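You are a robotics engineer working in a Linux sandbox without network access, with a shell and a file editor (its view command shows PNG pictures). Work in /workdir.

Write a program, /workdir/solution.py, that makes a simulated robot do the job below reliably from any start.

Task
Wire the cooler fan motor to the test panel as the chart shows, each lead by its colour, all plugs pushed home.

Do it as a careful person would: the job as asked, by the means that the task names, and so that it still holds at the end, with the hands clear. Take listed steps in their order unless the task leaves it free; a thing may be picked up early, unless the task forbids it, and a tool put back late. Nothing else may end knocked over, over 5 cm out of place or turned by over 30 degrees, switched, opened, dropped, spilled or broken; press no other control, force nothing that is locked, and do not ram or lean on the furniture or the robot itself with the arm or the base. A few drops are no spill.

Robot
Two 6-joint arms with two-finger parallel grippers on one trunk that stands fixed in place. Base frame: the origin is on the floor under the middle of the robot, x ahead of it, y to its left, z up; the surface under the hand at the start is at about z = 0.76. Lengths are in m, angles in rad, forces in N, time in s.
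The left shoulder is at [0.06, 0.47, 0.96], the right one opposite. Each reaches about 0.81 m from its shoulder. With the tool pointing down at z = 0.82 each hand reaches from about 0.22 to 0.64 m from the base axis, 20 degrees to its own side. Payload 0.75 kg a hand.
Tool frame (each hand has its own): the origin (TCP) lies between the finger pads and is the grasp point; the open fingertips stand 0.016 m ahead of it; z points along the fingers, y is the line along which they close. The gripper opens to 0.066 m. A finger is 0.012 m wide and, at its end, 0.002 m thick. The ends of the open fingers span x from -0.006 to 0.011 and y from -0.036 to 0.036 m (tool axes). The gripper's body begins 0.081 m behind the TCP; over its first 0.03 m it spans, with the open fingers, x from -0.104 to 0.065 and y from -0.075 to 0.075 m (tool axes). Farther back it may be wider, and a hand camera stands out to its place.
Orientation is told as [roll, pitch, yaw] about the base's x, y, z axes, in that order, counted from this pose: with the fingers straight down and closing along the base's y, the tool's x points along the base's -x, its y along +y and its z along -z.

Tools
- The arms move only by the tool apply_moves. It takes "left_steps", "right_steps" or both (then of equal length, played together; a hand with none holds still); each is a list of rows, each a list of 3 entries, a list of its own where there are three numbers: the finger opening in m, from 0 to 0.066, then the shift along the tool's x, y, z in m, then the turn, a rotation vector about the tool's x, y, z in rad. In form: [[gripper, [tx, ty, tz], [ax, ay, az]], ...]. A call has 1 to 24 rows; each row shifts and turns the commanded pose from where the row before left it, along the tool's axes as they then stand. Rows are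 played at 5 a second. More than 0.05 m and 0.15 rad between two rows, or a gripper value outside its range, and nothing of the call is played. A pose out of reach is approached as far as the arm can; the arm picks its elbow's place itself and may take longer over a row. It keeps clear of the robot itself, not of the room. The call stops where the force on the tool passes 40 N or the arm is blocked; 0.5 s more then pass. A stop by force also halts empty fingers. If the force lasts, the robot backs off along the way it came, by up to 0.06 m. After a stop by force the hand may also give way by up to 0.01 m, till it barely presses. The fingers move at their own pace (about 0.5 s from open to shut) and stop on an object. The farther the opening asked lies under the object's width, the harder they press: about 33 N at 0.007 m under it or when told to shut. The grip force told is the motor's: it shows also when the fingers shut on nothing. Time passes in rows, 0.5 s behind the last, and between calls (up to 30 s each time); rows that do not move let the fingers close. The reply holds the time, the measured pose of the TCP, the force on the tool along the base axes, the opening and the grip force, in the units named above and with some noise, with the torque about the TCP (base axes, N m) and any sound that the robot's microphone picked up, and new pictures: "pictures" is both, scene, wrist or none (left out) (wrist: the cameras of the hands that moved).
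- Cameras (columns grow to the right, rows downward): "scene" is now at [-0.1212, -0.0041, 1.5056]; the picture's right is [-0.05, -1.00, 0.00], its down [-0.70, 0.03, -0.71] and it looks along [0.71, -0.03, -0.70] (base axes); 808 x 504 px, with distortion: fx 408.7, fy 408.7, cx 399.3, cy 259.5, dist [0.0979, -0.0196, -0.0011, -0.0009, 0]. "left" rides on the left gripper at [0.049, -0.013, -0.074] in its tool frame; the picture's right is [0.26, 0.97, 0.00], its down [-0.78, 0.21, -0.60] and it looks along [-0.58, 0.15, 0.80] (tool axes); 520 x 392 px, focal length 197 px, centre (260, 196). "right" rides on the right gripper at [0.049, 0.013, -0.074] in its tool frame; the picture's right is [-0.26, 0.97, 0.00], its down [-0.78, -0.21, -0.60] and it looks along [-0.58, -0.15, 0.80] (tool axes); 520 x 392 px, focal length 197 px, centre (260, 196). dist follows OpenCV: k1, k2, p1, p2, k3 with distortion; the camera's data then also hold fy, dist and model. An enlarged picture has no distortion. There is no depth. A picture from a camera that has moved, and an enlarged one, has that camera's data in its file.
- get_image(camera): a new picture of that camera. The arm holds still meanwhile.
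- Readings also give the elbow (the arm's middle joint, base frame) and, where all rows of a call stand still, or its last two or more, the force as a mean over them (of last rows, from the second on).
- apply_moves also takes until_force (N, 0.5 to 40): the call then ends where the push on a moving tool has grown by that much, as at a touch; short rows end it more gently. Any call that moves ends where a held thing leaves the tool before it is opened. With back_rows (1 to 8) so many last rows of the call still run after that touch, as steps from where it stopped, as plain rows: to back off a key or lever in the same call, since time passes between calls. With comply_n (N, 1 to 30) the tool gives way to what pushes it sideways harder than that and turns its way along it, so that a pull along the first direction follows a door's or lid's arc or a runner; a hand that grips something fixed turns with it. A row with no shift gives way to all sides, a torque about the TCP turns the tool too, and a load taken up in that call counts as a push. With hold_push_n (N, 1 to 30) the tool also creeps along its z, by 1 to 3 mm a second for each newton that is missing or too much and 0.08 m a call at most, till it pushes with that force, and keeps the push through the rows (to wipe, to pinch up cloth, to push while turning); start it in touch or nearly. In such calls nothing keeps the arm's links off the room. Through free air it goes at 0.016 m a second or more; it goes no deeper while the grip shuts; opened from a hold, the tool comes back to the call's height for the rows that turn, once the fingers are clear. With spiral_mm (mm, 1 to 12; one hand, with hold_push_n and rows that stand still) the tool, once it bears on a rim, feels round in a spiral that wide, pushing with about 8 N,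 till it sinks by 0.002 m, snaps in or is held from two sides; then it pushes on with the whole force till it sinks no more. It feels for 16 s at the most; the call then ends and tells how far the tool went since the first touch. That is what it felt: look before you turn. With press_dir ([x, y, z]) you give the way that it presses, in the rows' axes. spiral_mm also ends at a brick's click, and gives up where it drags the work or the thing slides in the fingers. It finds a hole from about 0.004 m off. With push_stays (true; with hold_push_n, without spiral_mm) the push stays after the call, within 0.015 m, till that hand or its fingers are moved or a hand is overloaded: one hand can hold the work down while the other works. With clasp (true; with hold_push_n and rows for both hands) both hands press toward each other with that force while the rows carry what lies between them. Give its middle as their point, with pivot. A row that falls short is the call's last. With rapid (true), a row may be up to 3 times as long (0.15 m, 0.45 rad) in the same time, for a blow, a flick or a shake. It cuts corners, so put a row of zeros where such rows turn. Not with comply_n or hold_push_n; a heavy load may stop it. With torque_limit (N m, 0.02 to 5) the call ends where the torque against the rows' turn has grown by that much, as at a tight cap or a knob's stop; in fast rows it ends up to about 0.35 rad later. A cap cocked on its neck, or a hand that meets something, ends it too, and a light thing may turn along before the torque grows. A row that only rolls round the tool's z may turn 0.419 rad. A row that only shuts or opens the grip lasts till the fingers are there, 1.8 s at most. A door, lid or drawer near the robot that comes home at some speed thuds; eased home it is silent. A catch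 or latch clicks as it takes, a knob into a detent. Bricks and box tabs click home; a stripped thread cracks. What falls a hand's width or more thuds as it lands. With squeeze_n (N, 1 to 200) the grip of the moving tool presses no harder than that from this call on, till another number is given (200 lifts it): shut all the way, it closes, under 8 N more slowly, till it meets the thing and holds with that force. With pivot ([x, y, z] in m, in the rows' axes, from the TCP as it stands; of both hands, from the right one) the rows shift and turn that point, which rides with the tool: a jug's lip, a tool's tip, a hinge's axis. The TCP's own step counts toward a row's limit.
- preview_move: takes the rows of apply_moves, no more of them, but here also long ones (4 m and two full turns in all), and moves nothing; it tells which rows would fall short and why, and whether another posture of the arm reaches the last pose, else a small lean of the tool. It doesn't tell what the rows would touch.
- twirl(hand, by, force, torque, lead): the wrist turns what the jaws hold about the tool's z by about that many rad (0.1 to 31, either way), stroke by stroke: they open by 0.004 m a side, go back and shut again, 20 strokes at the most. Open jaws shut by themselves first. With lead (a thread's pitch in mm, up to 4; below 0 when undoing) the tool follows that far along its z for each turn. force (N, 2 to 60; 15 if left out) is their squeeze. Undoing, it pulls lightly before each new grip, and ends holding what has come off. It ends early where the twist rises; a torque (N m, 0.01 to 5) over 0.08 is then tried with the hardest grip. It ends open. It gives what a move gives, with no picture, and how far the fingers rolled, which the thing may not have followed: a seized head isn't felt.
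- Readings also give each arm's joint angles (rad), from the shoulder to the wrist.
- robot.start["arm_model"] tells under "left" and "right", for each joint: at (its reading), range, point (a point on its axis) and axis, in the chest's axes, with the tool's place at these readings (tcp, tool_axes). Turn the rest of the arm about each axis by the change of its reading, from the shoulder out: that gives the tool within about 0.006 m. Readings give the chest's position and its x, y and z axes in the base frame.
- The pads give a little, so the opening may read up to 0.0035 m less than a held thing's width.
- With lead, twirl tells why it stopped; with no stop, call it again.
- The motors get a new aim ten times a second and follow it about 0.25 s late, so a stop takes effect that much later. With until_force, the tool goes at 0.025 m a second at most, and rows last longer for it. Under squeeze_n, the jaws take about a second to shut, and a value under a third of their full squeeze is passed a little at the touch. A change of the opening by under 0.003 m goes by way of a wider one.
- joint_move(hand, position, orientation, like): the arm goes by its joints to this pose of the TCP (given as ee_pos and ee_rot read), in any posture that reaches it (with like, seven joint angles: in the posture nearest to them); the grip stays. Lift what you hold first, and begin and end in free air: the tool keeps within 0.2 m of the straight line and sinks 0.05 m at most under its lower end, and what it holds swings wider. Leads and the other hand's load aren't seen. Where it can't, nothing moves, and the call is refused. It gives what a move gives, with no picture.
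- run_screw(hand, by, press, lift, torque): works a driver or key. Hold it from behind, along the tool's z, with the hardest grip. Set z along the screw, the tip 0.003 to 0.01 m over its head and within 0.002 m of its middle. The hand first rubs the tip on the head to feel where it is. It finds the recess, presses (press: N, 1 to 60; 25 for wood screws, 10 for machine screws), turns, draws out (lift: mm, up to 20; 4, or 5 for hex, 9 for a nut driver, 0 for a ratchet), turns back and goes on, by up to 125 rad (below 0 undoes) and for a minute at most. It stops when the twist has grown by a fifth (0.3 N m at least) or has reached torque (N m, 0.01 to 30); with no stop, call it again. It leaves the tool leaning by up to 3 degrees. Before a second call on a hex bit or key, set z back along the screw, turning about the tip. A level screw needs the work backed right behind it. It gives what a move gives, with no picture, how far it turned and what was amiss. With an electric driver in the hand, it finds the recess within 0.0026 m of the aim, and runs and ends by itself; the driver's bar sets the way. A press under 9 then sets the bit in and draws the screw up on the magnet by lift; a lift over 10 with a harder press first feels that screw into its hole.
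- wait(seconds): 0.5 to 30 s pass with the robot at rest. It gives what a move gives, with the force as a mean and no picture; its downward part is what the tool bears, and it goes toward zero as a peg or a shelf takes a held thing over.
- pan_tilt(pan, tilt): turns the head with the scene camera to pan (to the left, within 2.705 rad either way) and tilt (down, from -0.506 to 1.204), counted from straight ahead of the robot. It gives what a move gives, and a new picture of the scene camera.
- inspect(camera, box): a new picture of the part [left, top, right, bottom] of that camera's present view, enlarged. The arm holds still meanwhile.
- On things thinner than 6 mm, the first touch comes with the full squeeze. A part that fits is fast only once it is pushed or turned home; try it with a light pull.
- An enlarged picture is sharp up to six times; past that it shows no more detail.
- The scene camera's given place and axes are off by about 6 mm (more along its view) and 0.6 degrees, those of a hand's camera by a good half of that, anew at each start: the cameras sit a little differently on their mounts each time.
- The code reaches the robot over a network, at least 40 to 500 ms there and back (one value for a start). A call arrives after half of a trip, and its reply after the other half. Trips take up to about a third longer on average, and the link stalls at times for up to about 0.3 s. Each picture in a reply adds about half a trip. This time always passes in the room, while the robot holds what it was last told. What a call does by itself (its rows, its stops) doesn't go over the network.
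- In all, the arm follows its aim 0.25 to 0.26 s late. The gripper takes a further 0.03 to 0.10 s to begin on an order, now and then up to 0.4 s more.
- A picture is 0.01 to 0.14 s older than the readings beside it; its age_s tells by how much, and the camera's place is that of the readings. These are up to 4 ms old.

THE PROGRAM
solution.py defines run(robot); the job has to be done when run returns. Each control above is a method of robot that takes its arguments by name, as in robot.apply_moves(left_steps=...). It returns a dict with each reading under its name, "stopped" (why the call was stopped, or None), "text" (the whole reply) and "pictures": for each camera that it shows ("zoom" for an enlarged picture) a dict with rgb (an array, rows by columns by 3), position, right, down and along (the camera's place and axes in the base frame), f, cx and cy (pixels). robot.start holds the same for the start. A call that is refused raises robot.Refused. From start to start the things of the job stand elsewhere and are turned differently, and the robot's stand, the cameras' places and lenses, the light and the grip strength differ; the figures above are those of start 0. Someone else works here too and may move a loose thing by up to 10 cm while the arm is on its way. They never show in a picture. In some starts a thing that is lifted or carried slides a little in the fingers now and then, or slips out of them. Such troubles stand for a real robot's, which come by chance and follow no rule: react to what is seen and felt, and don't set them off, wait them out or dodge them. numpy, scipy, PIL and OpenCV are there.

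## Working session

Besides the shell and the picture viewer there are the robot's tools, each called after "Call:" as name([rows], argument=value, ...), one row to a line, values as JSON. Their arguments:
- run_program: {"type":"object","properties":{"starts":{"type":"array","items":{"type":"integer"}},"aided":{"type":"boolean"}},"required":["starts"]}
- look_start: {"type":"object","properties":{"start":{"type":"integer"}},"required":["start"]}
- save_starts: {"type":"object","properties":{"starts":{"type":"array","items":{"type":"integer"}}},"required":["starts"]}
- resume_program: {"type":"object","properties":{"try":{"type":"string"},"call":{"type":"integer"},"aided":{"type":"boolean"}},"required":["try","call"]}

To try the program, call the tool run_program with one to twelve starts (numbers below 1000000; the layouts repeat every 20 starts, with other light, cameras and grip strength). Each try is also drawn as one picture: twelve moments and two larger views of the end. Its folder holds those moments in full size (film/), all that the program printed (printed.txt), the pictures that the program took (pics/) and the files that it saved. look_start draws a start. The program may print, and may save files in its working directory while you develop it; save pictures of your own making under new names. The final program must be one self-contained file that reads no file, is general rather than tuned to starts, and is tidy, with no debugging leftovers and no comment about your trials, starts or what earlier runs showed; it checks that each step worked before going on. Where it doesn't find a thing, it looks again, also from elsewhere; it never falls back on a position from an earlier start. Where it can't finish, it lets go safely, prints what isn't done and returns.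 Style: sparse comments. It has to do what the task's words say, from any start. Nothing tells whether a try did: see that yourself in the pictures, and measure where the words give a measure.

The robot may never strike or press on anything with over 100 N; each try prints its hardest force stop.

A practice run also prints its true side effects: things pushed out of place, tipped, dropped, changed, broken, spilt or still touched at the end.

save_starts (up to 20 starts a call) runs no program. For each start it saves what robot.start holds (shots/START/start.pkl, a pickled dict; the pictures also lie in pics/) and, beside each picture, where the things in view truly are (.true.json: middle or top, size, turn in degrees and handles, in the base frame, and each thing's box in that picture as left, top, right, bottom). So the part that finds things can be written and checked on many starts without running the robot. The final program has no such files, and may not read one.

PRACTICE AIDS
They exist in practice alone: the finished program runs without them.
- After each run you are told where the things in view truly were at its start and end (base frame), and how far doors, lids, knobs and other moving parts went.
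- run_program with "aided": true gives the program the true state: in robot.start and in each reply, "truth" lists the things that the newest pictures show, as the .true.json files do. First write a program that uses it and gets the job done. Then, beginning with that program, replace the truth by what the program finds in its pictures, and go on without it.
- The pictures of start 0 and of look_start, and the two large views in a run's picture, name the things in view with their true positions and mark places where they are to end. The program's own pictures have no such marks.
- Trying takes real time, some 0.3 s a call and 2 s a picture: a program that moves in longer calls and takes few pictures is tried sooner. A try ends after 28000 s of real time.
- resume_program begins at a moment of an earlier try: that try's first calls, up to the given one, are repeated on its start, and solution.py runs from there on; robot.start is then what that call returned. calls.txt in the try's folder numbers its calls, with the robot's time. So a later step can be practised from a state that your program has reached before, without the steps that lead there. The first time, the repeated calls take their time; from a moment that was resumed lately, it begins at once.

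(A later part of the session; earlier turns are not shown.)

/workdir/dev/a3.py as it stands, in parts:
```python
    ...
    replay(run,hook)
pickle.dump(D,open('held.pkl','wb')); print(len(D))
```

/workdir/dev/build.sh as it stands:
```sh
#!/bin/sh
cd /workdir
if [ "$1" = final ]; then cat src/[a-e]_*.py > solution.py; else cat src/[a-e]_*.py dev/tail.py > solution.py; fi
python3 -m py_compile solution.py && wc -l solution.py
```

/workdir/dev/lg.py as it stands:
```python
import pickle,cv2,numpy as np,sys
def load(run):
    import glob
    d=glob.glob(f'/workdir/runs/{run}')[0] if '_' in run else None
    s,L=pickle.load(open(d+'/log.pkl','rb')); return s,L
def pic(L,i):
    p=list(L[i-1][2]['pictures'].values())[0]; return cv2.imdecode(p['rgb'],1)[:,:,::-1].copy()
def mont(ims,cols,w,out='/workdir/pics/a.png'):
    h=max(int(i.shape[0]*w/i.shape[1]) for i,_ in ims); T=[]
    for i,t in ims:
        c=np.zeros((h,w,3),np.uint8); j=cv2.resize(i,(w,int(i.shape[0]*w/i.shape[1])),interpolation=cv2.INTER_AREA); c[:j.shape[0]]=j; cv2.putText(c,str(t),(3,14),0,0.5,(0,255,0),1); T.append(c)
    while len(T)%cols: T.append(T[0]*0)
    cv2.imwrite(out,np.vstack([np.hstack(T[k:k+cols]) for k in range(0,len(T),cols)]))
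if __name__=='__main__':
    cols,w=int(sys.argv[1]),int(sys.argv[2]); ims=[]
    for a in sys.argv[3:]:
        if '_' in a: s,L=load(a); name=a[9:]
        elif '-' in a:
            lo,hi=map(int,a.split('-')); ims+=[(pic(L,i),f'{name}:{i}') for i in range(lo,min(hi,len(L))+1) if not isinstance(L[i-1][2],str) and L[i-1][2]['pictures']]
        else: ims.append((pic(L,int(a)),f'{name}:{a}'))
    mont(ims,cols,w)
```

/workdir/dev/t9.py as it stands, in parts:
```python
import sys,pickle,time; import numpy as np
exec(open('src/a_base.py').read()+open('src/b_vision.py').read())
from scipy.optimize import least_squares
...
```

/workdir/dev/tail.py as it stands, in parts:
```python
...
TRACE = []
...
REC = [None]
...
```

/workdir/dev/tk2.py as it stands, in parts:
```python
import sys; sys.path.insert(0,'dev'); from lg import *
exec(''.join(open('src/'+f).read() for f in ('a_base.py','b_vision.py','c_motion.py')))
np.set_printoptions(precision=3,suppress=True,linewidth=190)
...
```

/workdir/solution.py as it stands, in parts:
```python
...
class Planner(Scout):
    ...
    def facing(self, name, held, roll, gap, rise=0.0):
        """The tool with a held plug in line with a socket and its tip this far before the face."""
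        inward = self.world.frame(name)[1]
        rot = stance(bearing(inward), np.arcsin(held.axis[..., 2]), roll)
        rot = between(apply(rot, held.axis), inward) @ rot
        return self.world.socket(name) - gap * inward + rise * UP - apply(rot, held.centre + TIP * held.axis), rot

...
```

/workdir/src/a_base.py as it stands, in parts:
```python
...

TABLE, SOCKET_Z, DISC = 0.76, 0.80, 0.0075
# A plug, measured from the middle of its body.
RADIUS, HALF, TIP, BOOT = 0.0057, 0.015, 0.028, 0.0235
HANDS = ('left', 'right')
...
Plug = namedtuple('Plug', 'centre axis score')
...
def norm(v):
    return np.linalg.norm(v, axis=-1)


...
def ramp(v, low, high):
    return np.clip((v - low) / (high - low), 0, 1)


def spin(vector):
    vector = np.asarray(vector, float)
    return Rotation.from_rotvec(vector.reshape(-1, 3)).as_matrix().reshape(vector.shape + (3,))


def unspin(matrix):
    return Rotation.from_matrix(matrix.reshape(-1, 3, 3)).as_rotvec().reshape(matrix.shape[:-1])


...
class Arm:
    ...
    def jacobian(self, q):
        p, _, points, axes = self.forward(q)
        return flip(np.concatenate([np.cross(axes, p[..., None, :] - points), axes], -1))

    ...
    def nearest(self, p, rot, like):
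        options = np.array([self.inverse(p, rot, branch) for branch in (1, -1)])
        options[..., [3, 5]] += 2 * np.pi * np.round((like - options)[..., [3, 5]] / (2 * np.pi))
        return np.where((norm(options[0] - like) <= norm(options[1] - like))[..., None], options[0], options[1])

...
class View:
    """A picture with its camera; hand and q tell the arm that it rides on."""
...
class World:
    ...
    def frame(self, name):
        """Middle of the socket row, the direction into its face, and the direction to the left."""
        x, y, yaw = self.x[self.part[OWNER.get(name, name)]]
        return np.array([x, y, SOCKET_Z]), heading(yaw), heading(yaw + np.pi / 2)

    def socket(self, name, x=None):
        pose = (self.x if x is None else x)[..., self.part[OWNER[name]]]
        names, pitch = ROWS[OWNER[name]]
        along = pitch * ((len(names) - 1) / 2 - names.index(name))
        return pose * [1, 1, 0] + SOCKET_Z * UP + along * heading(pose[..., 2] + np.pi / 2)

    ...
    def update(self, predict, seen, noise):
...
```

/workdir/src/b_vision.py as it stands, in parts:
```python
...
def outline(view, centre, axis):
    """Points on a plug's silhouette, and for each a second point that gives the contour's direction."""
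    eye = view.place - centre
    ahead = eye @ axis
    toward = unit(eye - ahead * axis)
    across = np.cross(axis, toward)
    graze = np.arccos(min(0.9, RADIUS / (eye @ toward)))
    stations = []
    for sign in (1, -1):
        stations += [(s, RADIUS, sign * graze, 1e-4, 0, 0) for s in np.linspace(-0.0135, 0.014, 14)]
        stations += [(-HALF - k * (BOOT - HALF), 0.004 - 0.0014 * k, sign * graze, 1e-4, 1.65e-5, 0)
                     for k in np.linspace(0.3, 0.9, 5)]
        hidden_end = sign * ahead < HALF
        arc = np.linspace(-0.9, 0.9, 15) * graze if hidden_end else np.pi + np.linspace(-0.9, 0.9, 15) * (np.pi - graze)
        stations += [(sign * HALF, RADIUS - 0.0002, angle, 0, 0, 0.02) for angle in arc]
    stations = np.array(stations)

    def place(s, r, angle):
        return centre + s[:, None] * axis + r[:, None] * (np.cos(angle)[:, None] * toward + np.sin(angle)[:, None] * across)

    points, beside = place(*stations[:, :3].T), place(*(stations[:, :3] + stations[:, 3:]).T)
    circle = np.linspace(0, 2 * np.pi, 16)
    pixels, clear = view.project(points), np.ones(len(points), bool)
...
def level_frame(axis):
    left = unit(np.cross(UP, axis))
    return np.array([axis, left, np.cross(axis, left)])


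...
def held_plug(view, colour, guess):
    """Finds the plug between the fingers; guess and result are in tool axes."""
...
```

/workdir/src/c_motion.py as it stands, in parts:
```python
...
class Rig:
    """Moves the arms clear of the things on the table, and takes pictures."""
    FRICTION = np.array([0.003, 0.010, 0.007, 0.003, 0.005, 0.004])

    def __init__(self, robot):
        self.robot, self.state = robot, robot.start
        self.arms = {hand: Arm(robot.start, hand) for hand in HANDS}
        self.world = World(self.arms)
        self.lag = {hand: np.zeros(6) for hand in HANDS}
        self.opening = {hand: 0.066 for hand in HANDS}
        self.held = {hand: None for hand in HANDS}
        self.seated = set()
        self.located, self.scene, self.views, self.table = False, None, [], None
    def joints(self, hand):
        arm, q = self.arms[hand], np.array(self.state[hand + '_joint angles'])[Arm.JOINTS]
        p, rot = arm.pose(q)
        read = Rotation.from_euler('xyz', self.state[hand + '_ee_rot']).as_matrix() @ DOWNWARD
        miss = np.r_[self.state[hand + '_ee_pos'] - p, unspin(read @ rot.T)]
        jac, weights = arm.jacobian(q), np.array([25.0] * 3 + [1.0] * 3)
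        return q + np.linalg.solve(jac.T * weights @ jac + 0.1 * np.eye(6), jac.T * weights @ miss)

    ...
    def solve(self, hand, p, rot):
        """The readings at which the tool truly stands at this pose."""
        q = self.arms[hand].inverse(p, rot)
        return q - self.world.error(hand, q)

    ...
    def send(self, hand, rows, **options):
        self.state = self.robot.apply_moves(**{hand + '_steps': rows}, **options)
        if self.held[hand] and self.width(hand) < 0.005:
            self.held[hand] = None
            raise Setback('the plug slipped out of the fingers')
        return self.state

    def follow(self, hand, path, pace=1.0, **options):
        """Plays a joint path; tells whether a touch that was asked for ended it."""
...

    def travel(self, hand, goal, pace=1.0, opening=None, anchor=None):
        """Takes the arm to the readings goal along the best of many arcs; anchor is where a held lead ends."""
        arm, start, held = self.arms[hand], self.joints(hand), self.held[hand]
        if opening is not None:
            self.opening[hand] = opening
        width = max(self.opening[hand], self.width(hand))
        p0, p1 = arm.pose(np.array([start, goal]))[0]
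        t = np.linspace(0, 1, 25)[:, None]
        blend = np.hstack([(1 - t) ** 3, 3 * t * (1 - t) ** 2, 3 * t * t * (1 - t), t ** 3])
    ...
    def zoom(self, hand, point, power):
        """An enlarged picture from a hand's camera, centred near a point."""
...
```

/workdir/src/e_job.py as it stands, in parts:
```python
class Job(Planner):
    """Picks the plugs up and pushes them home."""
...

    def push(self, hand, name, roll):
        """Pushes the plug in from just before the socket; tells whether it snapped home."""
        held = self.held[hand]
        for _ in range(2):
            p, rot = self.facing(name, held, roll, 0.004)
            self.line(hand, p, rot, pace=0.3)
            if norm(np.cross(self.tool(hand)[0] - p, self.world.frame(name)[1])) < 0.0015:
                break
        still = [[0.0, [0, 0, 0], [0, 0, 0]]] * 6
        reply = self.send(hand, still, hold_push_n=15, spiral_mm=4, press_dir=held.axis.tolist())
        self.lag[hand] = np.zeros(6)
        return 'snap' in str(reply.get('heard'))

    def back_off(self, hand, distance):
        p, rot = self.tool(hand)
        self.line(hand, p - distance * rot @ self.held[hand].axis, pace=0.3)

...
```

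```bash
cd /workdir/dev; cat > a4.py <<'E'
from rp import *
np.set_printoptions(precision=1,suppress=True,linewidth=190)
D=pickle.load(open('held.pkl','rb'))
src=''.join(open('../src/'+f).read() for f in ('a_base.py','b_vision.py'))
def test(tag,*subs):
    s=src
    for a,b in subs:
        assert a in s,a
        s=s.replace(a,b)
    m=types.ModuleType('x'); exec(s,m.__dict__); E=[];S=[];C=[]
    for run,i,pic,q,w,place,axes,tool,held,tilt in D:
        v=m.View(pic,'left',q,w); v.place,v.axes,v.tool=place,axes,tool
        f=m.held_plug(v,'yellow',m.Plug(*held)); E.append(90+np.degrees(np.arcsin((tool[1]@f.axis)[2]))-tilt); S.append(f.score); C.append([*(f.centre*1e3),np.degrees(f.axis[1])])
    E=np.array(E); print(tag,'bias %.2f sd %.2f score %.2f'%(E.mean(),E.std(),np.mean(S)),E.reshape(4,7).mean(1),E.reshape(4,7)[:,0],np.mean(C,0))
test('base')
arc="(sign * HALF, RADIUS - 0.0002, angle, 0, 0, 0.02)"
for ds in (0.0003,0.0006): 
  for dr in (0.0003,0.0006):
    test(f'ds{ds} dr{dr}',(arc,f"(sign * (HALF-{ds}), RADIUS - {dr}, angle, 0, 0, 0.02)"))
for R in (0.0055,0.0056): test(f'R{R}',('0.0057, 0.015',f'{R}, 0.015'))
for R,H in ((0.0055,0.0145),(0.0055,0.014)): test(f'R{R} H{H}',('0.0057, 0.015',f'{R}, {H}'),('np.linspace(-0.0135, 0.014, 14)','np.linspace(-0.012, 0.013, 14)'))
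E
python3 a4.py
```

```text
base bias -3.15 sd 1.21 score 0.94 [-4.1 -3.  -3.6 -1.8] [-2.2 -2.7 -2.3 -0.6] [0.7 0.1 9.9 1. ]
ds0.0003 dr0.0003 bias -1.35 sd 1.04 score 0.95 [-2.1 -1.4 -1.5 -0.3] [-0.7 -1.3 -2.  -0.1] [0.9 0.1 9.7 0.7]
ds0.0003 dr0.0006 bias 1.20 sd 1.03 score 0.93 [0.8 1.2 1.4 1.4] [ 2.3 -0.3  0.8 -1.3] [1.2 0.1 9.5 0.4]
ds0.0006 dr0.0003 bias -0.12 sd 1.09 score 0.94 [-0.5 -0.1 -0.2  0.4] [ 0.8 -0.7 -0.7  0.5] [1.  0.1 9.6 0.5]
ds0.0006 dr0.0006 bias 2.57 sd 1.45 score 0.91 [2.1 2.9 3.3 2. ] [ 3.9  0.2  0.6 -0.1] [1.3 0.1 9.5 0.2]
R0.0055 bias -4.10 sd 1.32 score 0.95 [-5.1 -3.9 -4.7 -2.7] [-2.3 -3.5 -4.5 -1.5] [ 1.5 -0.   8.3  1.3]
R0.0056 bias -3.43 sd 1.96 score 0.95 [-4.6 -3.4 -4.3 -1.4] [-2.3 -3.1 -3.6  4.5] [1.1 0.  9.  1.1]
R0.0055 H0.0145 bias -2.12 sd 1.40 score 0.95 [-2.7 -2.  -2.4 -1.4] [ 0.6 -1.9 -1.7 -0.3] [ 1.8 -0.1  8.1  1. ]
R0.0055 H0.014 bias 0.15 sd 1.84 score 0.94 [-0.   0.8  0.3 -0.5] [5.1 1.7 0.  1. ] [ 2.  -0.1  7.9  0.7]
```

```bash
cd /workdir/dev; cat > a5.py <<'E'
from rp import *
np.set_printoptions(precision=1,suppress=True,linewidth=190)
m=types.ModuleType('x'); exec(''.join(open('../src/'+f).read() for f in ('a_base.py','b_vision.py','c_motion.py')),m.__dict__)
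for run in ('010_start12','010_start0'):
    s,L=load(run)
    class R: start=s
    rig=m.Rig(R); h='left'; a=rig.arms[h]
    def pose(r): return np.array(r[h+'_ee_pos']),m.Rotation.from_euler('xyz',r[h+'_ee_rot']).as_matrix()@m.DOWNWARD
    p,rot=pose(s); eye=(np.array(s['pictures'][h]['position'])-p)@rot; last=s
    pc,rc=p,rot; qp=a.at
    for i,(n,k,r) in enumerate(L,1):
        if n=='apply_moves':
            last=r
            if h+'_steps' in k and i<42:
                for g,t,w in k[h+'_steps']: pc=pc+rc@t; rc=rc@m.spin(w)
                rig.state=r; q=rig.joints(h)
                if r['stopped']: pc,rc=a.pose(q); print(r['stopped'])
                print(i,'rows',len(k[h+'_steps']),'dq',(q-qp)*1e3,'lag',(a.nearest(pc,rc,q)-q)*1e3,'tau',a.jacobian(q).T@np.r_[r[h+'_force'],r[h+'_moment']]*10); qp=q
            elif i<22: rig.state=r; print(i,'   idle',(rig.joints(h)-qp)*1e3)
        elif k.get('camera')==h and i<42:
            p,rot=pose(last); pic=list(r['pictures'].values())[0]; print(i,'      creep',(np.array(pic['position'])-p-rot@eye)*1e3)
E
python3 a5.py
```

```text
1 rows 11 dq [-777.4 -631.5  574.8   11.4   38.2 -769. ] lag [ 11.6  -3.7  -3.1 -12.6  10.3   5.9] tau [  0.2  -1.3 -19.6   0.3 -12.6   0.1]
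2    idle [-0.3 -0.4  1.3  0.2  1.2 -0.2]
7 rows 15 dq [  507.1   316.2   256.8   523.7 -1160.5  -930.5] lag [ 3.4 10.4  6.4  0.7 -5.6 -3.7] tau [ -3.2 -13.3 -15.7   1.2  -3.7   0. ]
8       creep [-1.1 -0.1 -0.3]
9 rows 12 dq [ 251.1  386.7 -590.1 -648.5  464.9 1235.7] lag [ 4.7  3.9 -1.6 -5.3 -5.2  7.9] tau [-7.3  8.  31.5 -0.3 18.1  0.3]
10       creep [-0.5 -0.2  0.2]
11 rows 9 dq [ 174.4   91.5   57.9 -418.   -75.7  853.5] lag [ 5.4  7.7  6.8 -6.7 -1.8  9.4] tau [  0.1 -16.9 -14.   -2.   -2.1   0.7]
12       creep [-0.7 -0.2  0.1]
13 rows 16 dq [ -941.7  -794.9   274.1   576.6   793.  -1125.5] lag [  7.2  10.8 -19.5 -10.2   9.1   4.3] tau [ 0.6  4.8 21.1 -0.8  6.1  0.5]
14    idle [-6.3  1.5 -2.9  1.1  2.7 -6. ]
16    idle [-6.5  1.3 -4.5  1.   2.6 -4.3]
18    idle [-6.6  2.4 -5.7  1.   2.5 -4.4]
20    idle [-6.7  2.8 -6.6  1.1  3.  -4.5]
24 rows 14 dq [   94.1   602.5   263.9   330.1 -1012.1 -1311.6] lag [  1.9   7.6  10.3  -9.1 -10.7   0.7] tau [ -2.8 -14.8 -15.4   0.3  -3.   -0.5]
25       creep [-0.8  0.  -0.1]
26 rows 4 dq [   5.6  123.3   24.1   81.4 -135.3  -95.3] lag [ -1.1  14.8   7.1  -5.  -13.5  -3.9] tau [ -4.2 -14.7 -14.4  -0.5  -3.2  -0.8]
27       creep [-0.8  0.  -0.4]
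stopped in row 4 (left hand): the force on the tool changed by as much as was asked; the commanded pose now lies on the row's line, as far along as the tool got
28 rows 4 dq [ -3.3  76.4   2.4  65.5 -64.3 -69.9] lag [-0.2  0.1 -0.1  0.1  0.2 -0.2] tau [ -3.7 -19.2 -14.2   1.6  -2.4   0.5]
29 rows 1 dq [ 2.4 -0.4  0.2 -3.3  1.3  3.4] lag [-2.6  0.4 -0.3  3.3 -1.1 -3.6] tau [-2.2 -6.1 -6.   0.7 -0.6  0.3]
30 rows 5 dq [  -3.8 -188.8  -36.4 -134.6  205.9  157.4] lag [ -1.3 -15.5  -8.6  -2.8   0.5   6.5] tau [ 0.9 18.  14.8 -1.1  1.1  0.6]
31       creep [-1.1  0.1 -0.1]
32 rows 13 dq [ 269.7  -80.5  -27.4 -340.9   51.9 1076. ] lag [  1.4 -15.1 -11.4   6.3   5.7   3.1] tau [-2.  18.1 14.6 -0.1  1.1  0.5]
33 rows 13 dq [ 276.   -50.4  -35.9 -312.    69.4 1058.6] lag [  2.  -12.9 -11.    3.4  -2.    5.6] tau [-1.4 18.4 15.6  1.8  0.7  0.4]
34       creep [-0.1  0.1 -0.1]
35 rows 7 dq [ -46.6  259.3   53.  -126.8 -317.9  122.3] lag [-3.2  5.1  4.   7.6 -2.7  2.5] tau [  1.  -14.3 -15.2  -0.4  -3.5   0.6]
36       creep [-0.2 -0.1 -0.2]
37 rows 2 dq [-15.2  21.8 -32.9 -34.7  15.6  30.1] lag [-3.4  3.3 -7.7  3.2 -5.6  0.4] tau [-2.9  5.5 27.   2.9 11.9  0.6]
38       creep [-0.2  0.1 -0. ]
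39 rows 3 dq [-10.   17.3 -26.9   7.4 -16.2 -22.9] lag [-2.5  3.2 -9.7  8.3 -2.9 -6.4] tau [-3.8  7.3 30.4  2.4 14.3  0.4]
40 rows 2 dq [ -5.    6.  -16.2   2.6  19.8  -9.1] lag [ -7.3   7.7 -14.1  15.7   3.9 -16.1] tau [ 2.8  3.  25.6  2.4 11.2 -0.5]
41 rows 2 dq [-3.7  4.5 -8.1  4.8  2.7 -8.4] lag [-10.5  10.3 -18.6  17.6   4.3 -21.2] tau [ 2.  -8.1 33.7  2.7 17.9 -0.3]
1 rows 15 dq [-810.7 -774.9  661.3   12.5  105.6 -807. ] lag [ 14.2   9.6  -2.9 -14.6   7.7  13.6] tau [  0.6  -7.5 -12.3   0.2  -3.7   0.3]
2    idle [ 0.4 -0.6  2.4  0.2 -0.6  0.4]
7 rows 16 dq [  766.4   466.6    71.2    60.6 -1247.   -242. ] lag [ 3.2  7.8  5.4  3.8 -3.  -6.4] tau [  5.2 -11.9  -9.3   0.3  -1.3  -0.8]
8       creep [-0.7  1.  -0.2]
9 rows 9 dq [ 126.4  451.4 -788.7 -283.7  723.4  747.2] lag [ 2.8  5.  -0.6 -0.3 -0.8  1.3] tau [-8.1 10.7 32.1  0.8 21.5 -0.1]
10       creep [-0.7  0.4 -0.1]
11 rows 7 dq [ 141.1  132.7    2.2 -299.4  -37.8  662.1] lag [ 5.3 10.2  0.7 -2.4  2.4  8.2] tau [  1.8 -16.2  -9.9  -1.5  -0.3   0. ]
12       creep [-0.3  0.4 -0.4]
13 rows 18 dq [-1017.3 -1077.4   720.1   521.6   537.2 -1175.3] lag [ 15.8  -0.5 -19.5 -12.4  12.5  16.2] tau [-0.9  9.3  4.3 -1.9 -7.5 -0.3]
14    idle [-0.4 -1.  -2.3  1.5  0.3 -0.2]
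16    idle [-1.1 -2.5 -2.8  1.4  0.3 -0.9]
18    idle [-1.1 -2.3 -4.5  1.4  1.7 -0.8]
20    idle [-0.  -3.  -6.   0.4  1.9  0. ]
24 rows 19 dq [  554.2   724.    174.9   608.8 -1084.7 -1496.3] lag [ 2.6 12.1  3.  -5.5 -3.2  7.1] tau [ -1.7 -13.1 -12.1   0.8  -1.2  -0.7]
25       creep [-0.5  1.4 -0.2]
26 rows 4 dq [   0.1  104.7   17.3  142.9 -105.5 -159. ] lag [  3.3   8.3   7.5 -11.6  -7.7  14.6] tau [ -0.1 -14.9 -11.5   1.2   0.3  -0.5]
27       creep [-0.5  1.5 -0.1]
stopped in row 4 (left hand): the force on the tool changed by as much as was asked; the commanded pose now lies on the row's line, as far along as the tool got
28 rows 4 dq [  1.2  68.2   3.2  84.1 -57.8 -96. ] lag [-0.1  0.   0.   0.1  0.2 -0.1] tau [ 1.1  3.5  3.6 -0.2 -0.9  0. ]
29 rows 1 dq [ -2.5   0.4  -1.1  11.    5.3 -15.2] lag [  2.4  -0.4   1.1 -10.9  -5.1  15.1] tau [ 0.8 -5.3  2.2 -0.9  1.1 -0.6]
30 rows 6 dq [   3.6 -189.4  -20.9 -239.9  148.4  288.3] lag [  1.5 -16.3 -11.8  -4.8  11.7   4.3] tau [-2.6 23.8 13.  -2.1 -2.1  0.6]
31       creep [-0.3  1.4 -0. ]
32 rows 17 dq [ 285.5  220.3 -499.8 -475.3   86.2 1401.3] lag [ 2.   5.1 -7.9  9.2  2.  -7.7] tau [-0.1  2.1 24.3 -0.4 13.5  0.3]
33 rows 17 dq [ 192.4  347.7 -635.4 -447.8   76.1 1379.9] lag [ 5.2 -1.8  0.3 -1.3 -5.7  3.2] tau [-8.3  1.2 25.4  0.9 20.4  0.5]
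34       creep [-0.4  0.2  0.6]
35 rows 7 dq [ -34.6  157.2   40.6  -58.7 -207.    58.6] lag [ -0.    0.   -1.8   0.1 -10.3   2.3] tau [-16.8   8.7  27.5   0.3  20.6   0.6]
36       creep [-0.3  0.9 -0. ]
37 rows 2 dq [-13.1  34.9 -58.2 -40.2  26.4  24.5] lag [ 3.5 -0.2 -1.6 -9.3 -2.8  9.8] tau [-10.9   1.   22.8   0.6  17.5   0.4]
38       creep [ 0.   0.8 -0.3]
39 rows 3 dq [ -7.4  32.5 -71.8  37.7  30.  -54.4] lag [  1.1  -8.7  14.6  -5.3 -11.2   8.1] tau [-2.1 -3.5 15.4  0.5 13.6 -0.3]
40 rows 2 dq [ -5.7   2.9  -7.7  12.8   3.  -16.2] lag [ -3.   -5.4   9.2  -4.4 -12.    7.7] tau [-4.1  6.8 28.8  0.6 21.  -0.6]
41 rows 2 dq [  0.1  14.2 -28.9  17.3  14.8 -18.4] lag [ -9.2  -9.7  18.  -10.7 -19.6  10.3] tau [ 6.2  0.7 27.7  2.3 22.1 -0.1]
```

```bash
cd /workdir; python3 - <<'E'
import re
def sub(f,a,b):
    s=open(f).read(); assert a in s,(f,a); open(f,'w').write(s.replace(a,b))
sub('src/a_base.py','0.76, 0.80, 0.0075','0.76, 0.802, 0.0075')
sub('src/a_base.py','0.0057, 0.015, 0.028, 0.0235','0.0057, 0.0144, 0.0295, 0.0235')
sub('src/b_vision.py','np.linspace(-0.0135, 0.014, 14)','np.linspace(-0.013, 0.0135, 14)')
sub('src/b_vision.py','(sign * HALF, RADIUS - 0.0002,','(sign * HALF, RADIUS - 0.0003,')
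sub('src/c_motion.py','''0.003, 0.005, 0.004])
''','''0.003, 0.005, 0.004])
    STIFFNESS = np.array([65.0, 280, 280, 80, 150, 10])
''')
sub('src/c_motion.py','''    def travel(self''','''    def shift_aim(self, hand, change):
        """Moves the joints' aim by a small step, whether or not the joints can follow."""
        aim = self.joints(hand) + self.lag[hand]
        (p0, p1), (rot0, rot1) = self.arms[hand].pose(np.array([aim, aim + change]))
        row = [self.opening[hand], (rot0.T @ (p1 - p0) / 2).tolist(), (unspin(rot0.T @ rot1) / 2).tolist()]
        reply = self.send(hand, [row, row])
        self.lag[hand] = (aim + change - self.joints(hand)) * (not reply['stopped'])
        return reply

    def travel(self''')
s=open('src/e_job.py').read()
a=s.index('    def push('); b=s.index('    def back_off')
s=s[:a]+'''    def tip(self, hand, name):
        """Where the held plug's tip stands from a socket: inward, to the left and up."""
        (p, rot), held = self.tool(hand), self.held[hand]
        return level_frame(self.world.frame(name)[1]) @ (p + rot @ (held.centre + TIP * held.axis) - self.world.socket(name))

    def in_line(self, hand, name, roll, depth):
        """The change of the readings that puts the tip on the socket's axis at this depth."""
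        return self.solve(hand, *self.facing(name, self.held[hand], roll, -depth)) - self.joints(hand)

    def align(self, hand, name, roll):
        """Creeps up to the socket until the pin stands right before its hole."""
        way = np.sign(self.lag[hand])
        for depth in np.linspace(-0.006, -0.0015, 7):
            miss = self.tip(hand, name)
            if miss[0] > -0.005 and norm(miss[1:]) < 0.0005:
                break
            step = self.in_line(hand, name, roll, min(max(depth, miss[0] + 0.0005), -0.0015))
            turned = step * way < -0.0007
            way = np.where(turned | (way == 0), np.sign(step), way)
            self.shift_aim(hand, step + 1.4 * self.FRICTION * way * turned)

    def push(self, hand, name, roll):
        """Feeds the pin in, steering the hand back on the axis at every step; tells whether it snapped home."""
        self.align(hand, name, roll)
        inward, slack = self.world.frame(name)[1], self.lag[hand]
        idle, free, home = np.array(self.state[hand + '_force']), 1.0, False
        for _ in range(24):
            depth = self.tip(hand, name)[0]
            load = self.arms[hand].jacobian(self.joints(hand))[:3].T @ inward / self.STIFFNESS
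            reply = self.shift_aim(hand, self.in_line(hand, name, roll, depth + 0.003 * free) + 2.5 * (1 - free) * load)
            tip, force = self.tip(hand, name), (idle - self.state[hand + '_force']) @ inward
            free = ramp(tip[0] - depth, 0.0003, 0.002)
            home = 'snap' in str(reply.get('heard'))
            if home or reply['stopped'] or force > (26 if tip[0] > 0.003 else 7) or norm(tip[1:]) > 0.004:
                break
        self.shift_aim(hand, np.clip(slack, -self.FRICTION, self.FRICTION) - self.lag[hand])
        return home

'''+s[b:]
open('src/e_job.py','w').write(s)
E
cat >> dev/tail.py <<'E'
_shift = Job.shift_aim
NOW = {}
def shift_aim(self, hand, change):
    r = _shift(self, hand, change); name = NOW['name']; B = level_frame(self.world.frame(name)[1])
    T = [t for t in r.get('truth', []) if t['name'] == NOW['colour'] + ' banana plug' and norm(np.array(t['centre']) - self.tool(hand)[0]) < 0.025]
    TRACE.append('%4d      tip %s F %s %s' % (len(REC[0].log), (self.tip(hand, name) * 1e3).round(1), (B @ r[hand + '_force']).round(1), [t['tilt'] for t in T]))
    return r
Job.shift_aim = shift_aim
_insert = Job.insert
def insert(self, hand, colour, name):
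    NOW.update(name=name, colour=colour); return _insert(self, hand, colour, name)
Job.insert = insert
E
cat > dev/exp1.py <<'E'


class Stop(Exception): pass
def recover(self,colour): raise Stop
Job.recover=recover
_push=Job.push
COUNT=[0]
def push(self,hand,name,roll):
    COUNT[0]+=1
    r=_push(self,hand,name,roll); self.zoom(hand,self.world.socket(name),2.4)
    if COUNT[0]>=4: raise Stop
    return r
Job.push=push
E
dev/build.sh; cat dev/exp1.py >> solution.py; python3 -m py_compile solution.py
```

```text
1386 solution.py
```

Call:
run_program(starts=[12,2,0,13], aided=true)

```text
start 12: the program ran to its end; ended at 147 s after 111 calls; force stops 0; side effects: tr yellow lead a is still touched; picture: runs/011_start12/film.png
truly, at the start (base frame, m): red test lead middle [0.364, -0.352, 0.763]; red banana plug middle [0.32, -0.265, 0.766], turned 12.0 degrees; red banana plug middle [0.363, -0.255, 0.766], turned 12.0 degrees; yellow test lead middle [0.341, 0.46, 0.762]; yellow banana plug middle [0.376, 0.323, 0.766], turned 23.0 degrees; yellow banana plug middle [0.416, 0.34, 0.766], turned 23.0 degrees; blue test lead middle [0.53, 0.47, 0.762]; blue banana plug middle [0.497, 0.353, 0.766], turned -6.0 degrees; blue banana plug middle [0.541, 0.349, 0.766], turned -6.0 degrees; black test lead middle [0.493, -0.353, 0.763]; black banana plug middle [0.527, -0.253, 0.766], turned -32.0 degrees; black banana plug middle [0.565, -0.275, 0.766], turned -32.0 degrees; wiring chart middle [0.532, -0.057, 0.926], turned -95.0 degrees; fan test panel middle [0.513, -0.055, 0.797], turned -95.0 degrees; cooler fan motor middle [0.508, 0.198, 0.843], turned -89.0 degrees; binding thread reel middle [0.605, -0.38, 0.785], turned 90.0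 degrees
truly, at the end (base frame, m): red test lead middle [0.364, -0.352, 0.763]; red banana plug middle [0.32, -0.265, 0.766], turned 12.0 degrees; red banana plug middle [0.363, -0.255, 0.766], turned 12.0 degrees; yellow test lead middle [0.35, 0.085, 0.781]; yellow banana plug middle [0.424, -0.069, 0.801], turned 90.0 degrees; blue test lead middle [0.53, 0.47, 0.762]; blue banana plug middle [0.541, 0.349, 0.766], turned -6.0 degrees; black test lead middle [0.493, -0.353, 0.763]; black banana plug middle [0.527, -0.253, 0.766], turned -32.0 degrees; black banana plug middle [0.565, -0.275, 0.766], turned -32.0 degrees; fan test panel middle [0.513, -0.055, 0.797], turned -95.0 degrees; wiring chart middle [0.532, -0.057, 0.926], turned -95.0 degrees; cooler fan motor middle [0.508, 0.198, 0.843], turned -89.0 degrees; green motor cover middle [0.675, 0.125, 0.778], turned 90.0 degrees; binding thread reel middle [0.605, -0.38, 0.785], turned 90.0 degrees; white polybag middle [0.779, 0.099, 0.771]
ost recent call last):
  File "solution.py", line 1370, in run
    try: _run(rec)
         ~~~~^^^^^
  File "solution.py", line 1317, in run
    job.work()
    ~~~~~~~~^^
  File "solution.py", line 1308, in work
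    self.advance(todo[0])
    ~~~~~~~~~~~~^^^^^^^^^
  File "solution.py", line 1284, in advance
    self.insert(plan.hand, colour, plan.socket)
    ~~~~~~~~~~~^^^^^^^^^^^^^^^^^^^^^^^^^^^^^^^^
  File "solution.py", line 1385, in insert
    NOW.update(name=name, colour=colour); return _insert(self, hand, colour, name)
                                                 ~~~~~~~^^^^^^^^^^^^^^^^^^^^^^^^^^
  File "solution.py", line 1355, in g
    try: r = f(*a, **k)
             ~^^^^^^^^^
  File "solution.py", line 1263, in insert
    home = self.push(hand, name, roll)
  File "solution.py", line 1397, in push
    if COUNT[0]>=4: raise Stop
                    ^^^^^^^^^^
<run_path>.Stop

start 2: the program ran to its end; ended at 112 s after 68 calls; force stops 0; side effects: none; picture: runs/011_start2/film.png
truly, at the start (base frame, m): red test lead middle [0.25, -0.328, 0.763]; red banana plug middle [0.247, -0.231, 0.766], turned -13.0 degrees; red banana plug middle [0.29, -0.24, 0.766], turned -13.0 degrees; yellow test lead middle [0.249, 0.434, 0.762]; yellow banana plug middle [0.243, 0.293, 0.766], turned 6.0 degrees; yellow banana plug middle [0.286, 0.298, 0.766], turned 6.0 degrees; blue test lead middle [0.401, 0.42, 0.762]; blue banana plug middle [0.411, 0.299, 0.766], turned 14.0 degrees; blue banana plug middle [0.453, 0.31, 0.766], turned 14.0 degrees; black test lead middle [0.453, -0.386, 0.763]; black banana plug middle [0.387, -0.303, 0.766], turned 26.0 degrees; black banana plug middle [0.426, -0.284, 0.766], turned 26.0 degrees; wiring chart middle [0.41, -0.084, 0.926], turned -90.0 degrees; cooler fan motor middle [0.376, 0.146, 0.843], turned -88.0 degrees; fan test panel middle [0.391, -0.084, 0.797], turned -90.0 degrees; green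 motor cover middle [0.575, 0.125, 0.778], turned 90.0 degrees
truly, at the end (base frame, m): red test lead middle [0.25, -0.328, 0.763]; red banana plug middle [0.247, -0.231, 0.766], turned -13.0 degrees; red banana plug middle [0.29, -0.24, 0.766], turned -13.0 degrees; yellow test lead middle [0.17, 0.146, 0.745]; yellow banana plug middle [0.286, 0.164, 0.766], turned 36.0 degrees; yellow banana plug middle [0.297, 0.183, 0.802], turned 95.0 degrees; blue test lead middle [0.401, 0.42, 0.762]; blue banana plug middle [0.411, 0.299, 0.766], turned 14.0 degrees; blue banana plug middle [0.453, 0.31, 0.766], turned 14.0 degrees; black test lead middle [0.453, -0.386, 0.763]; black banana plug middle [0.387, -0.303, 0.766], turned 26.0 degrees; black banana plug middle [0.426, -0.284, 0.766], turned 26.0 degrees; cooler fan motor middle [0.376, 0.146, 0.843], turned -88.0 degrees; fan test panel middle [0.391, -0.084, 0.797], turned -90.0 degrees; wiring chart middle [0.41, -0.084, 0.926], turned -90.0 degrees; green motor cover middle [0.575, 0.125, 0.778], turned 90.0 degrees
the plug slipped out of the fingers
~~~~~~~^^^^^^^^^^^^^^^^^^^^
  File "solution.py", line 816, in line
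    return self.follow(hand, path, pace, **options)
           ~~~~~~~~~~~^^^^^^^^^^^^^^^^^^^^^^^^^^^^^
  File "solution.py", line 790, in follow
    reply = self.send(hand, rows, **options)
  File "solution.py", line 777, in send
    raise Setback('the plug slipped out of the fingers')
<run_path>.Setback: the plug slipped out of the fingers

During handling of the above exception, another exception occurred:

Traceback (most recent call last):
  File "solution.py", line 1370, in run
    try: _run(rec)
         ~~~~^^^^^
  File "solution.py", line 1317, in run
    job.work()
    ~~~~~~~~^^
  File "solution.py", line 1312, in work
    self.recover(todo[0])
    ~~~~~~~~~~~~^^^^^^^^^
  File "solution.py", line 1390, in recover
    def recover(self,colour): raise Stop
                              ^^^^^^^^^^
<run_path>.Stop

start 0: the program ran to its end; ended at 120 s after 83 calls; force stops 0; side effects: tr yellow lead a is still touched; picture: runs/011_start0/film.png
truly, at the start (base frame, m): red test lead middle [0.353, -0.424, 0.763]; red banana plug middle [0.338, -0.328, 0.766], turned -6.0 degrees; red banana plug middle [0.382, -0.332, 0.766], turned -6.0 degrees; yellow test lead middle [0.369, 0.282, 0.762]; yellow banana plug middle [0.346, 0.143, 0.766], turned -1.0 degrees; yellow banana plug middle [0.39, 0.143, 0.766], turned -1.0 degrees; blue test lead middle [0.505, 0.413, 0.762]; blue banana plug middle [0.441, 0.31, 0.766], turned -22.0 degrees; blue banana plug middle [0.482, 0.294, 0.766], turned -22.0 degrees; black test lead middle [0.55, -0.406, 0.763]; black banana plug middle [0.541, -0.3, 0.766], turned -8.0 degrees; black banana plug middle [0.584, -0.306, 0.766], turned -8.0 degrees; cooler fan motor middle [0.495,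 0.141, 0.843], turned -86.0 degrees; wiring chart middle [0.535, -0.118, 0.926], turned -89.0 degrees; fan test panel middle [0.515, -0.118, 0.797], turned -89.0 degrees; green motor cover middle [0.675, 0.075, 0.778], turned 90.0 degrees
truly, at the end (base frame, m): red test lead middle [0.353, -0.424, 0.763]; red banana plug middle [0.338, -0.328, 0.766], turned -6.0 degrees; red banana plug middle [0.382, -0.332, 0.766], turned -6.0 degrees; yellow test lead middle [0.287, -0.031, 0.757]; yellow banana plug middle [0.394, -0.141, 0.791], turned 88.0 degrees; blue test lead middle [0.505, 0.413, 0.762]; blue banana plug middle [0.482, 0.294, 0.766], turned -22.0 degrees; black test lead middle [0.55, -0.406, 0.763]; black banana plug middle [0.541, -0.3, 0.766], turned -8.0 degrees; black banana plug middle [0.584, -0.306, 0.766], turned -8.0 degrees; fan test panel middle [0.515, -0.118, 0.797], turned -89.0 degrees; wiring chart middle [0.535, -0.118, 0.926], turned -89.0 degrees; cooler fan motor middle [0.495, 0.141, 0.843], turned -86.0 degrees; green motor cover middle [0.675, 0.075, 0.778], turned 90.0 degrees; binding thread reel middle [0.605, -0.43, 0.785], turned 90.0 degrees; oil can middle [0.6, -0.56, 0.853], turned 90.0 degrees
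the yellow plug did not go into OUT
  NOW.update(name=name, colour=colour); return _insert(self, hand, colour, name)
                                                 ~~~~~~~^^^^^^^^^^^^^^^^^^^^^^^^^^
  File "solution.py", line 1355, in g
    try: r = f(*a, **k)
             ~^^^^^^^^^
  File "solution.py", line 1270, in insert
    raise Setback(f'the {colour} plug did not go into {name}')
<run_path>.Setback: the yellow plug did not go into OUT

During handling of the above exception, another exception occurred:

Traceback (most recent call last):
  File "solution.py", line 1370, in run
    try: _run(rec)
         ~~~~^^^^^
  File "solution.py", line 1317, in run
    job.work()
    ~~~~~~~~^^
  File "solution.py", line 1312, in work
    self.recover(todo[0])
    ~~~~~~~~~~~~^^^^^^^^^
  File "solution.py", line 1390, in recover
    def recover(self,colour): raise Stop
                              ^^^^^^^^^^
<run_path>.Stop

start 13: the program ran to its end; ended at 123 s after 67 calls; force stops 0; side effects: none; picture: runs/011_start13/film.png
truly, at the start (base frame, m): red test lead middle [0.274, -0.39, 0.763]; red banana plug middle [0.269, -0.293, 0.766], turned -12.0 degrees; red banana plug middle [0.312, -0.3, 0.766], turned -12.0 degrees; yellow test lead middle [0.305, 0.463, 0.762]; yellow banana plug middle [0.258, 0.33, 0.766], turned -11.0 degrees; yellow banana plug middle [0.301, 0.322, 0.766], turned -11.0 degrees; blue test lead middle [0.429, 0.456, 0.762]; blue banana plug middle [0.407, 0.337, 0.766], turned -1.0 degrees; blue banana plug middle [0.451, 0.336, 0.766], turned -1.0 degrees; black test lead middle [0.373, -0.346, 0.763]; black banana plug middle [0.364, -0.24, 0.766], turned -8.0 degrees; black banana plug middle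 [0.407, -0.245, 0.766], turned -8.0 degrees; wiring chart middle [0.426, -0.037, 0.926], turned -86.0 degrees; cooler fan motor middle [0.4, 0.204, 0.843], turned -84.0 degrees; fan test panel middle [0.406, -0.038, 0.797], turned -86.0 degrees; green motor cover middle [0.575, 0.125, 0.778], turned 90.0 degrees
truly, at the end (base frame, m): red test lead middle [0.274, -0.39, 0.763]; red banana plug middle [0.269, -0.293, 0.766], turned -12.0 degrees; red banana plug middle [0.312, -0.3, 0.766], turned -12.0 degrees; yellow test lead middle [0.185, 0.259, 0.753]; yellow banana plug middle [0.307, 0.234, 0.766], turned 79.0 degrees; yellow banana plug middle [0.32, 0.238, 0.801], turned 157.0 degrees; blue test lead middle [0.429, 0.456, 0.762]; blue banana plug middle [0.407, 0.337, 0.766], turned -1.0 degrees; blue banana plug middle [0.451, 0.336, 0.766], turned -1.0 degrees; black test lead middle [0.373, -0.346, 0.763]; black banana plug middle [0.364, -0.24, 0.766], turned -8.0 degrees; black banana plug middle [0.407, -0.245, 0.766], turned -8.0 degrees; cooler fan motor middle [0.401, 0.205, 0.843], turned -85.0 degrees; fan test panel middle [0.406, -0.038, 0.797], turned -86.0 degrees; wiring chart middle [0.426, -0.037, 0.926], turned -86.0 degrees; green motor cover middle [0.575, 0.125, 0.778], turned 90.0 degrees
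the yellow plug is not where it was seen
.py", line 1355, in g
    try: r = f(*a, **k)
             ~^^^^^^^^^
  File "solution.py", line 1152, in pick
    plug = self.spot(hand, colour, plug, 0.025)
  File "solution.py", line 1355, in g
    try: r = f(*a, **k)
             ~^^^^^^^^^
  File "solution.py", line 1119, in spot
    raise Setback(f'the {colour} plug is not where it was seen')
<run_path>.Setback: the yellow plug is not where it was seen

During handling of the above exception, another exception occurred:

Traceback (most recent call last):
  File "solution.py", line 1370, in run
    try: _run(rec)
         ~~~~^^^^^
  File "solution.py", line 1317, in run
    job.work()
    ~~~~~~~~^^
  File "solution.py", line 1312, in work
    self.recover(todo[0])
    ~~~~~~~~~~~~^^^^^^^^^
  File "solution.py", line 1390, in recover
    def recover(self,colour): raise Stop
                              ^^^^^^^^^^
<run_path>.Stop
```

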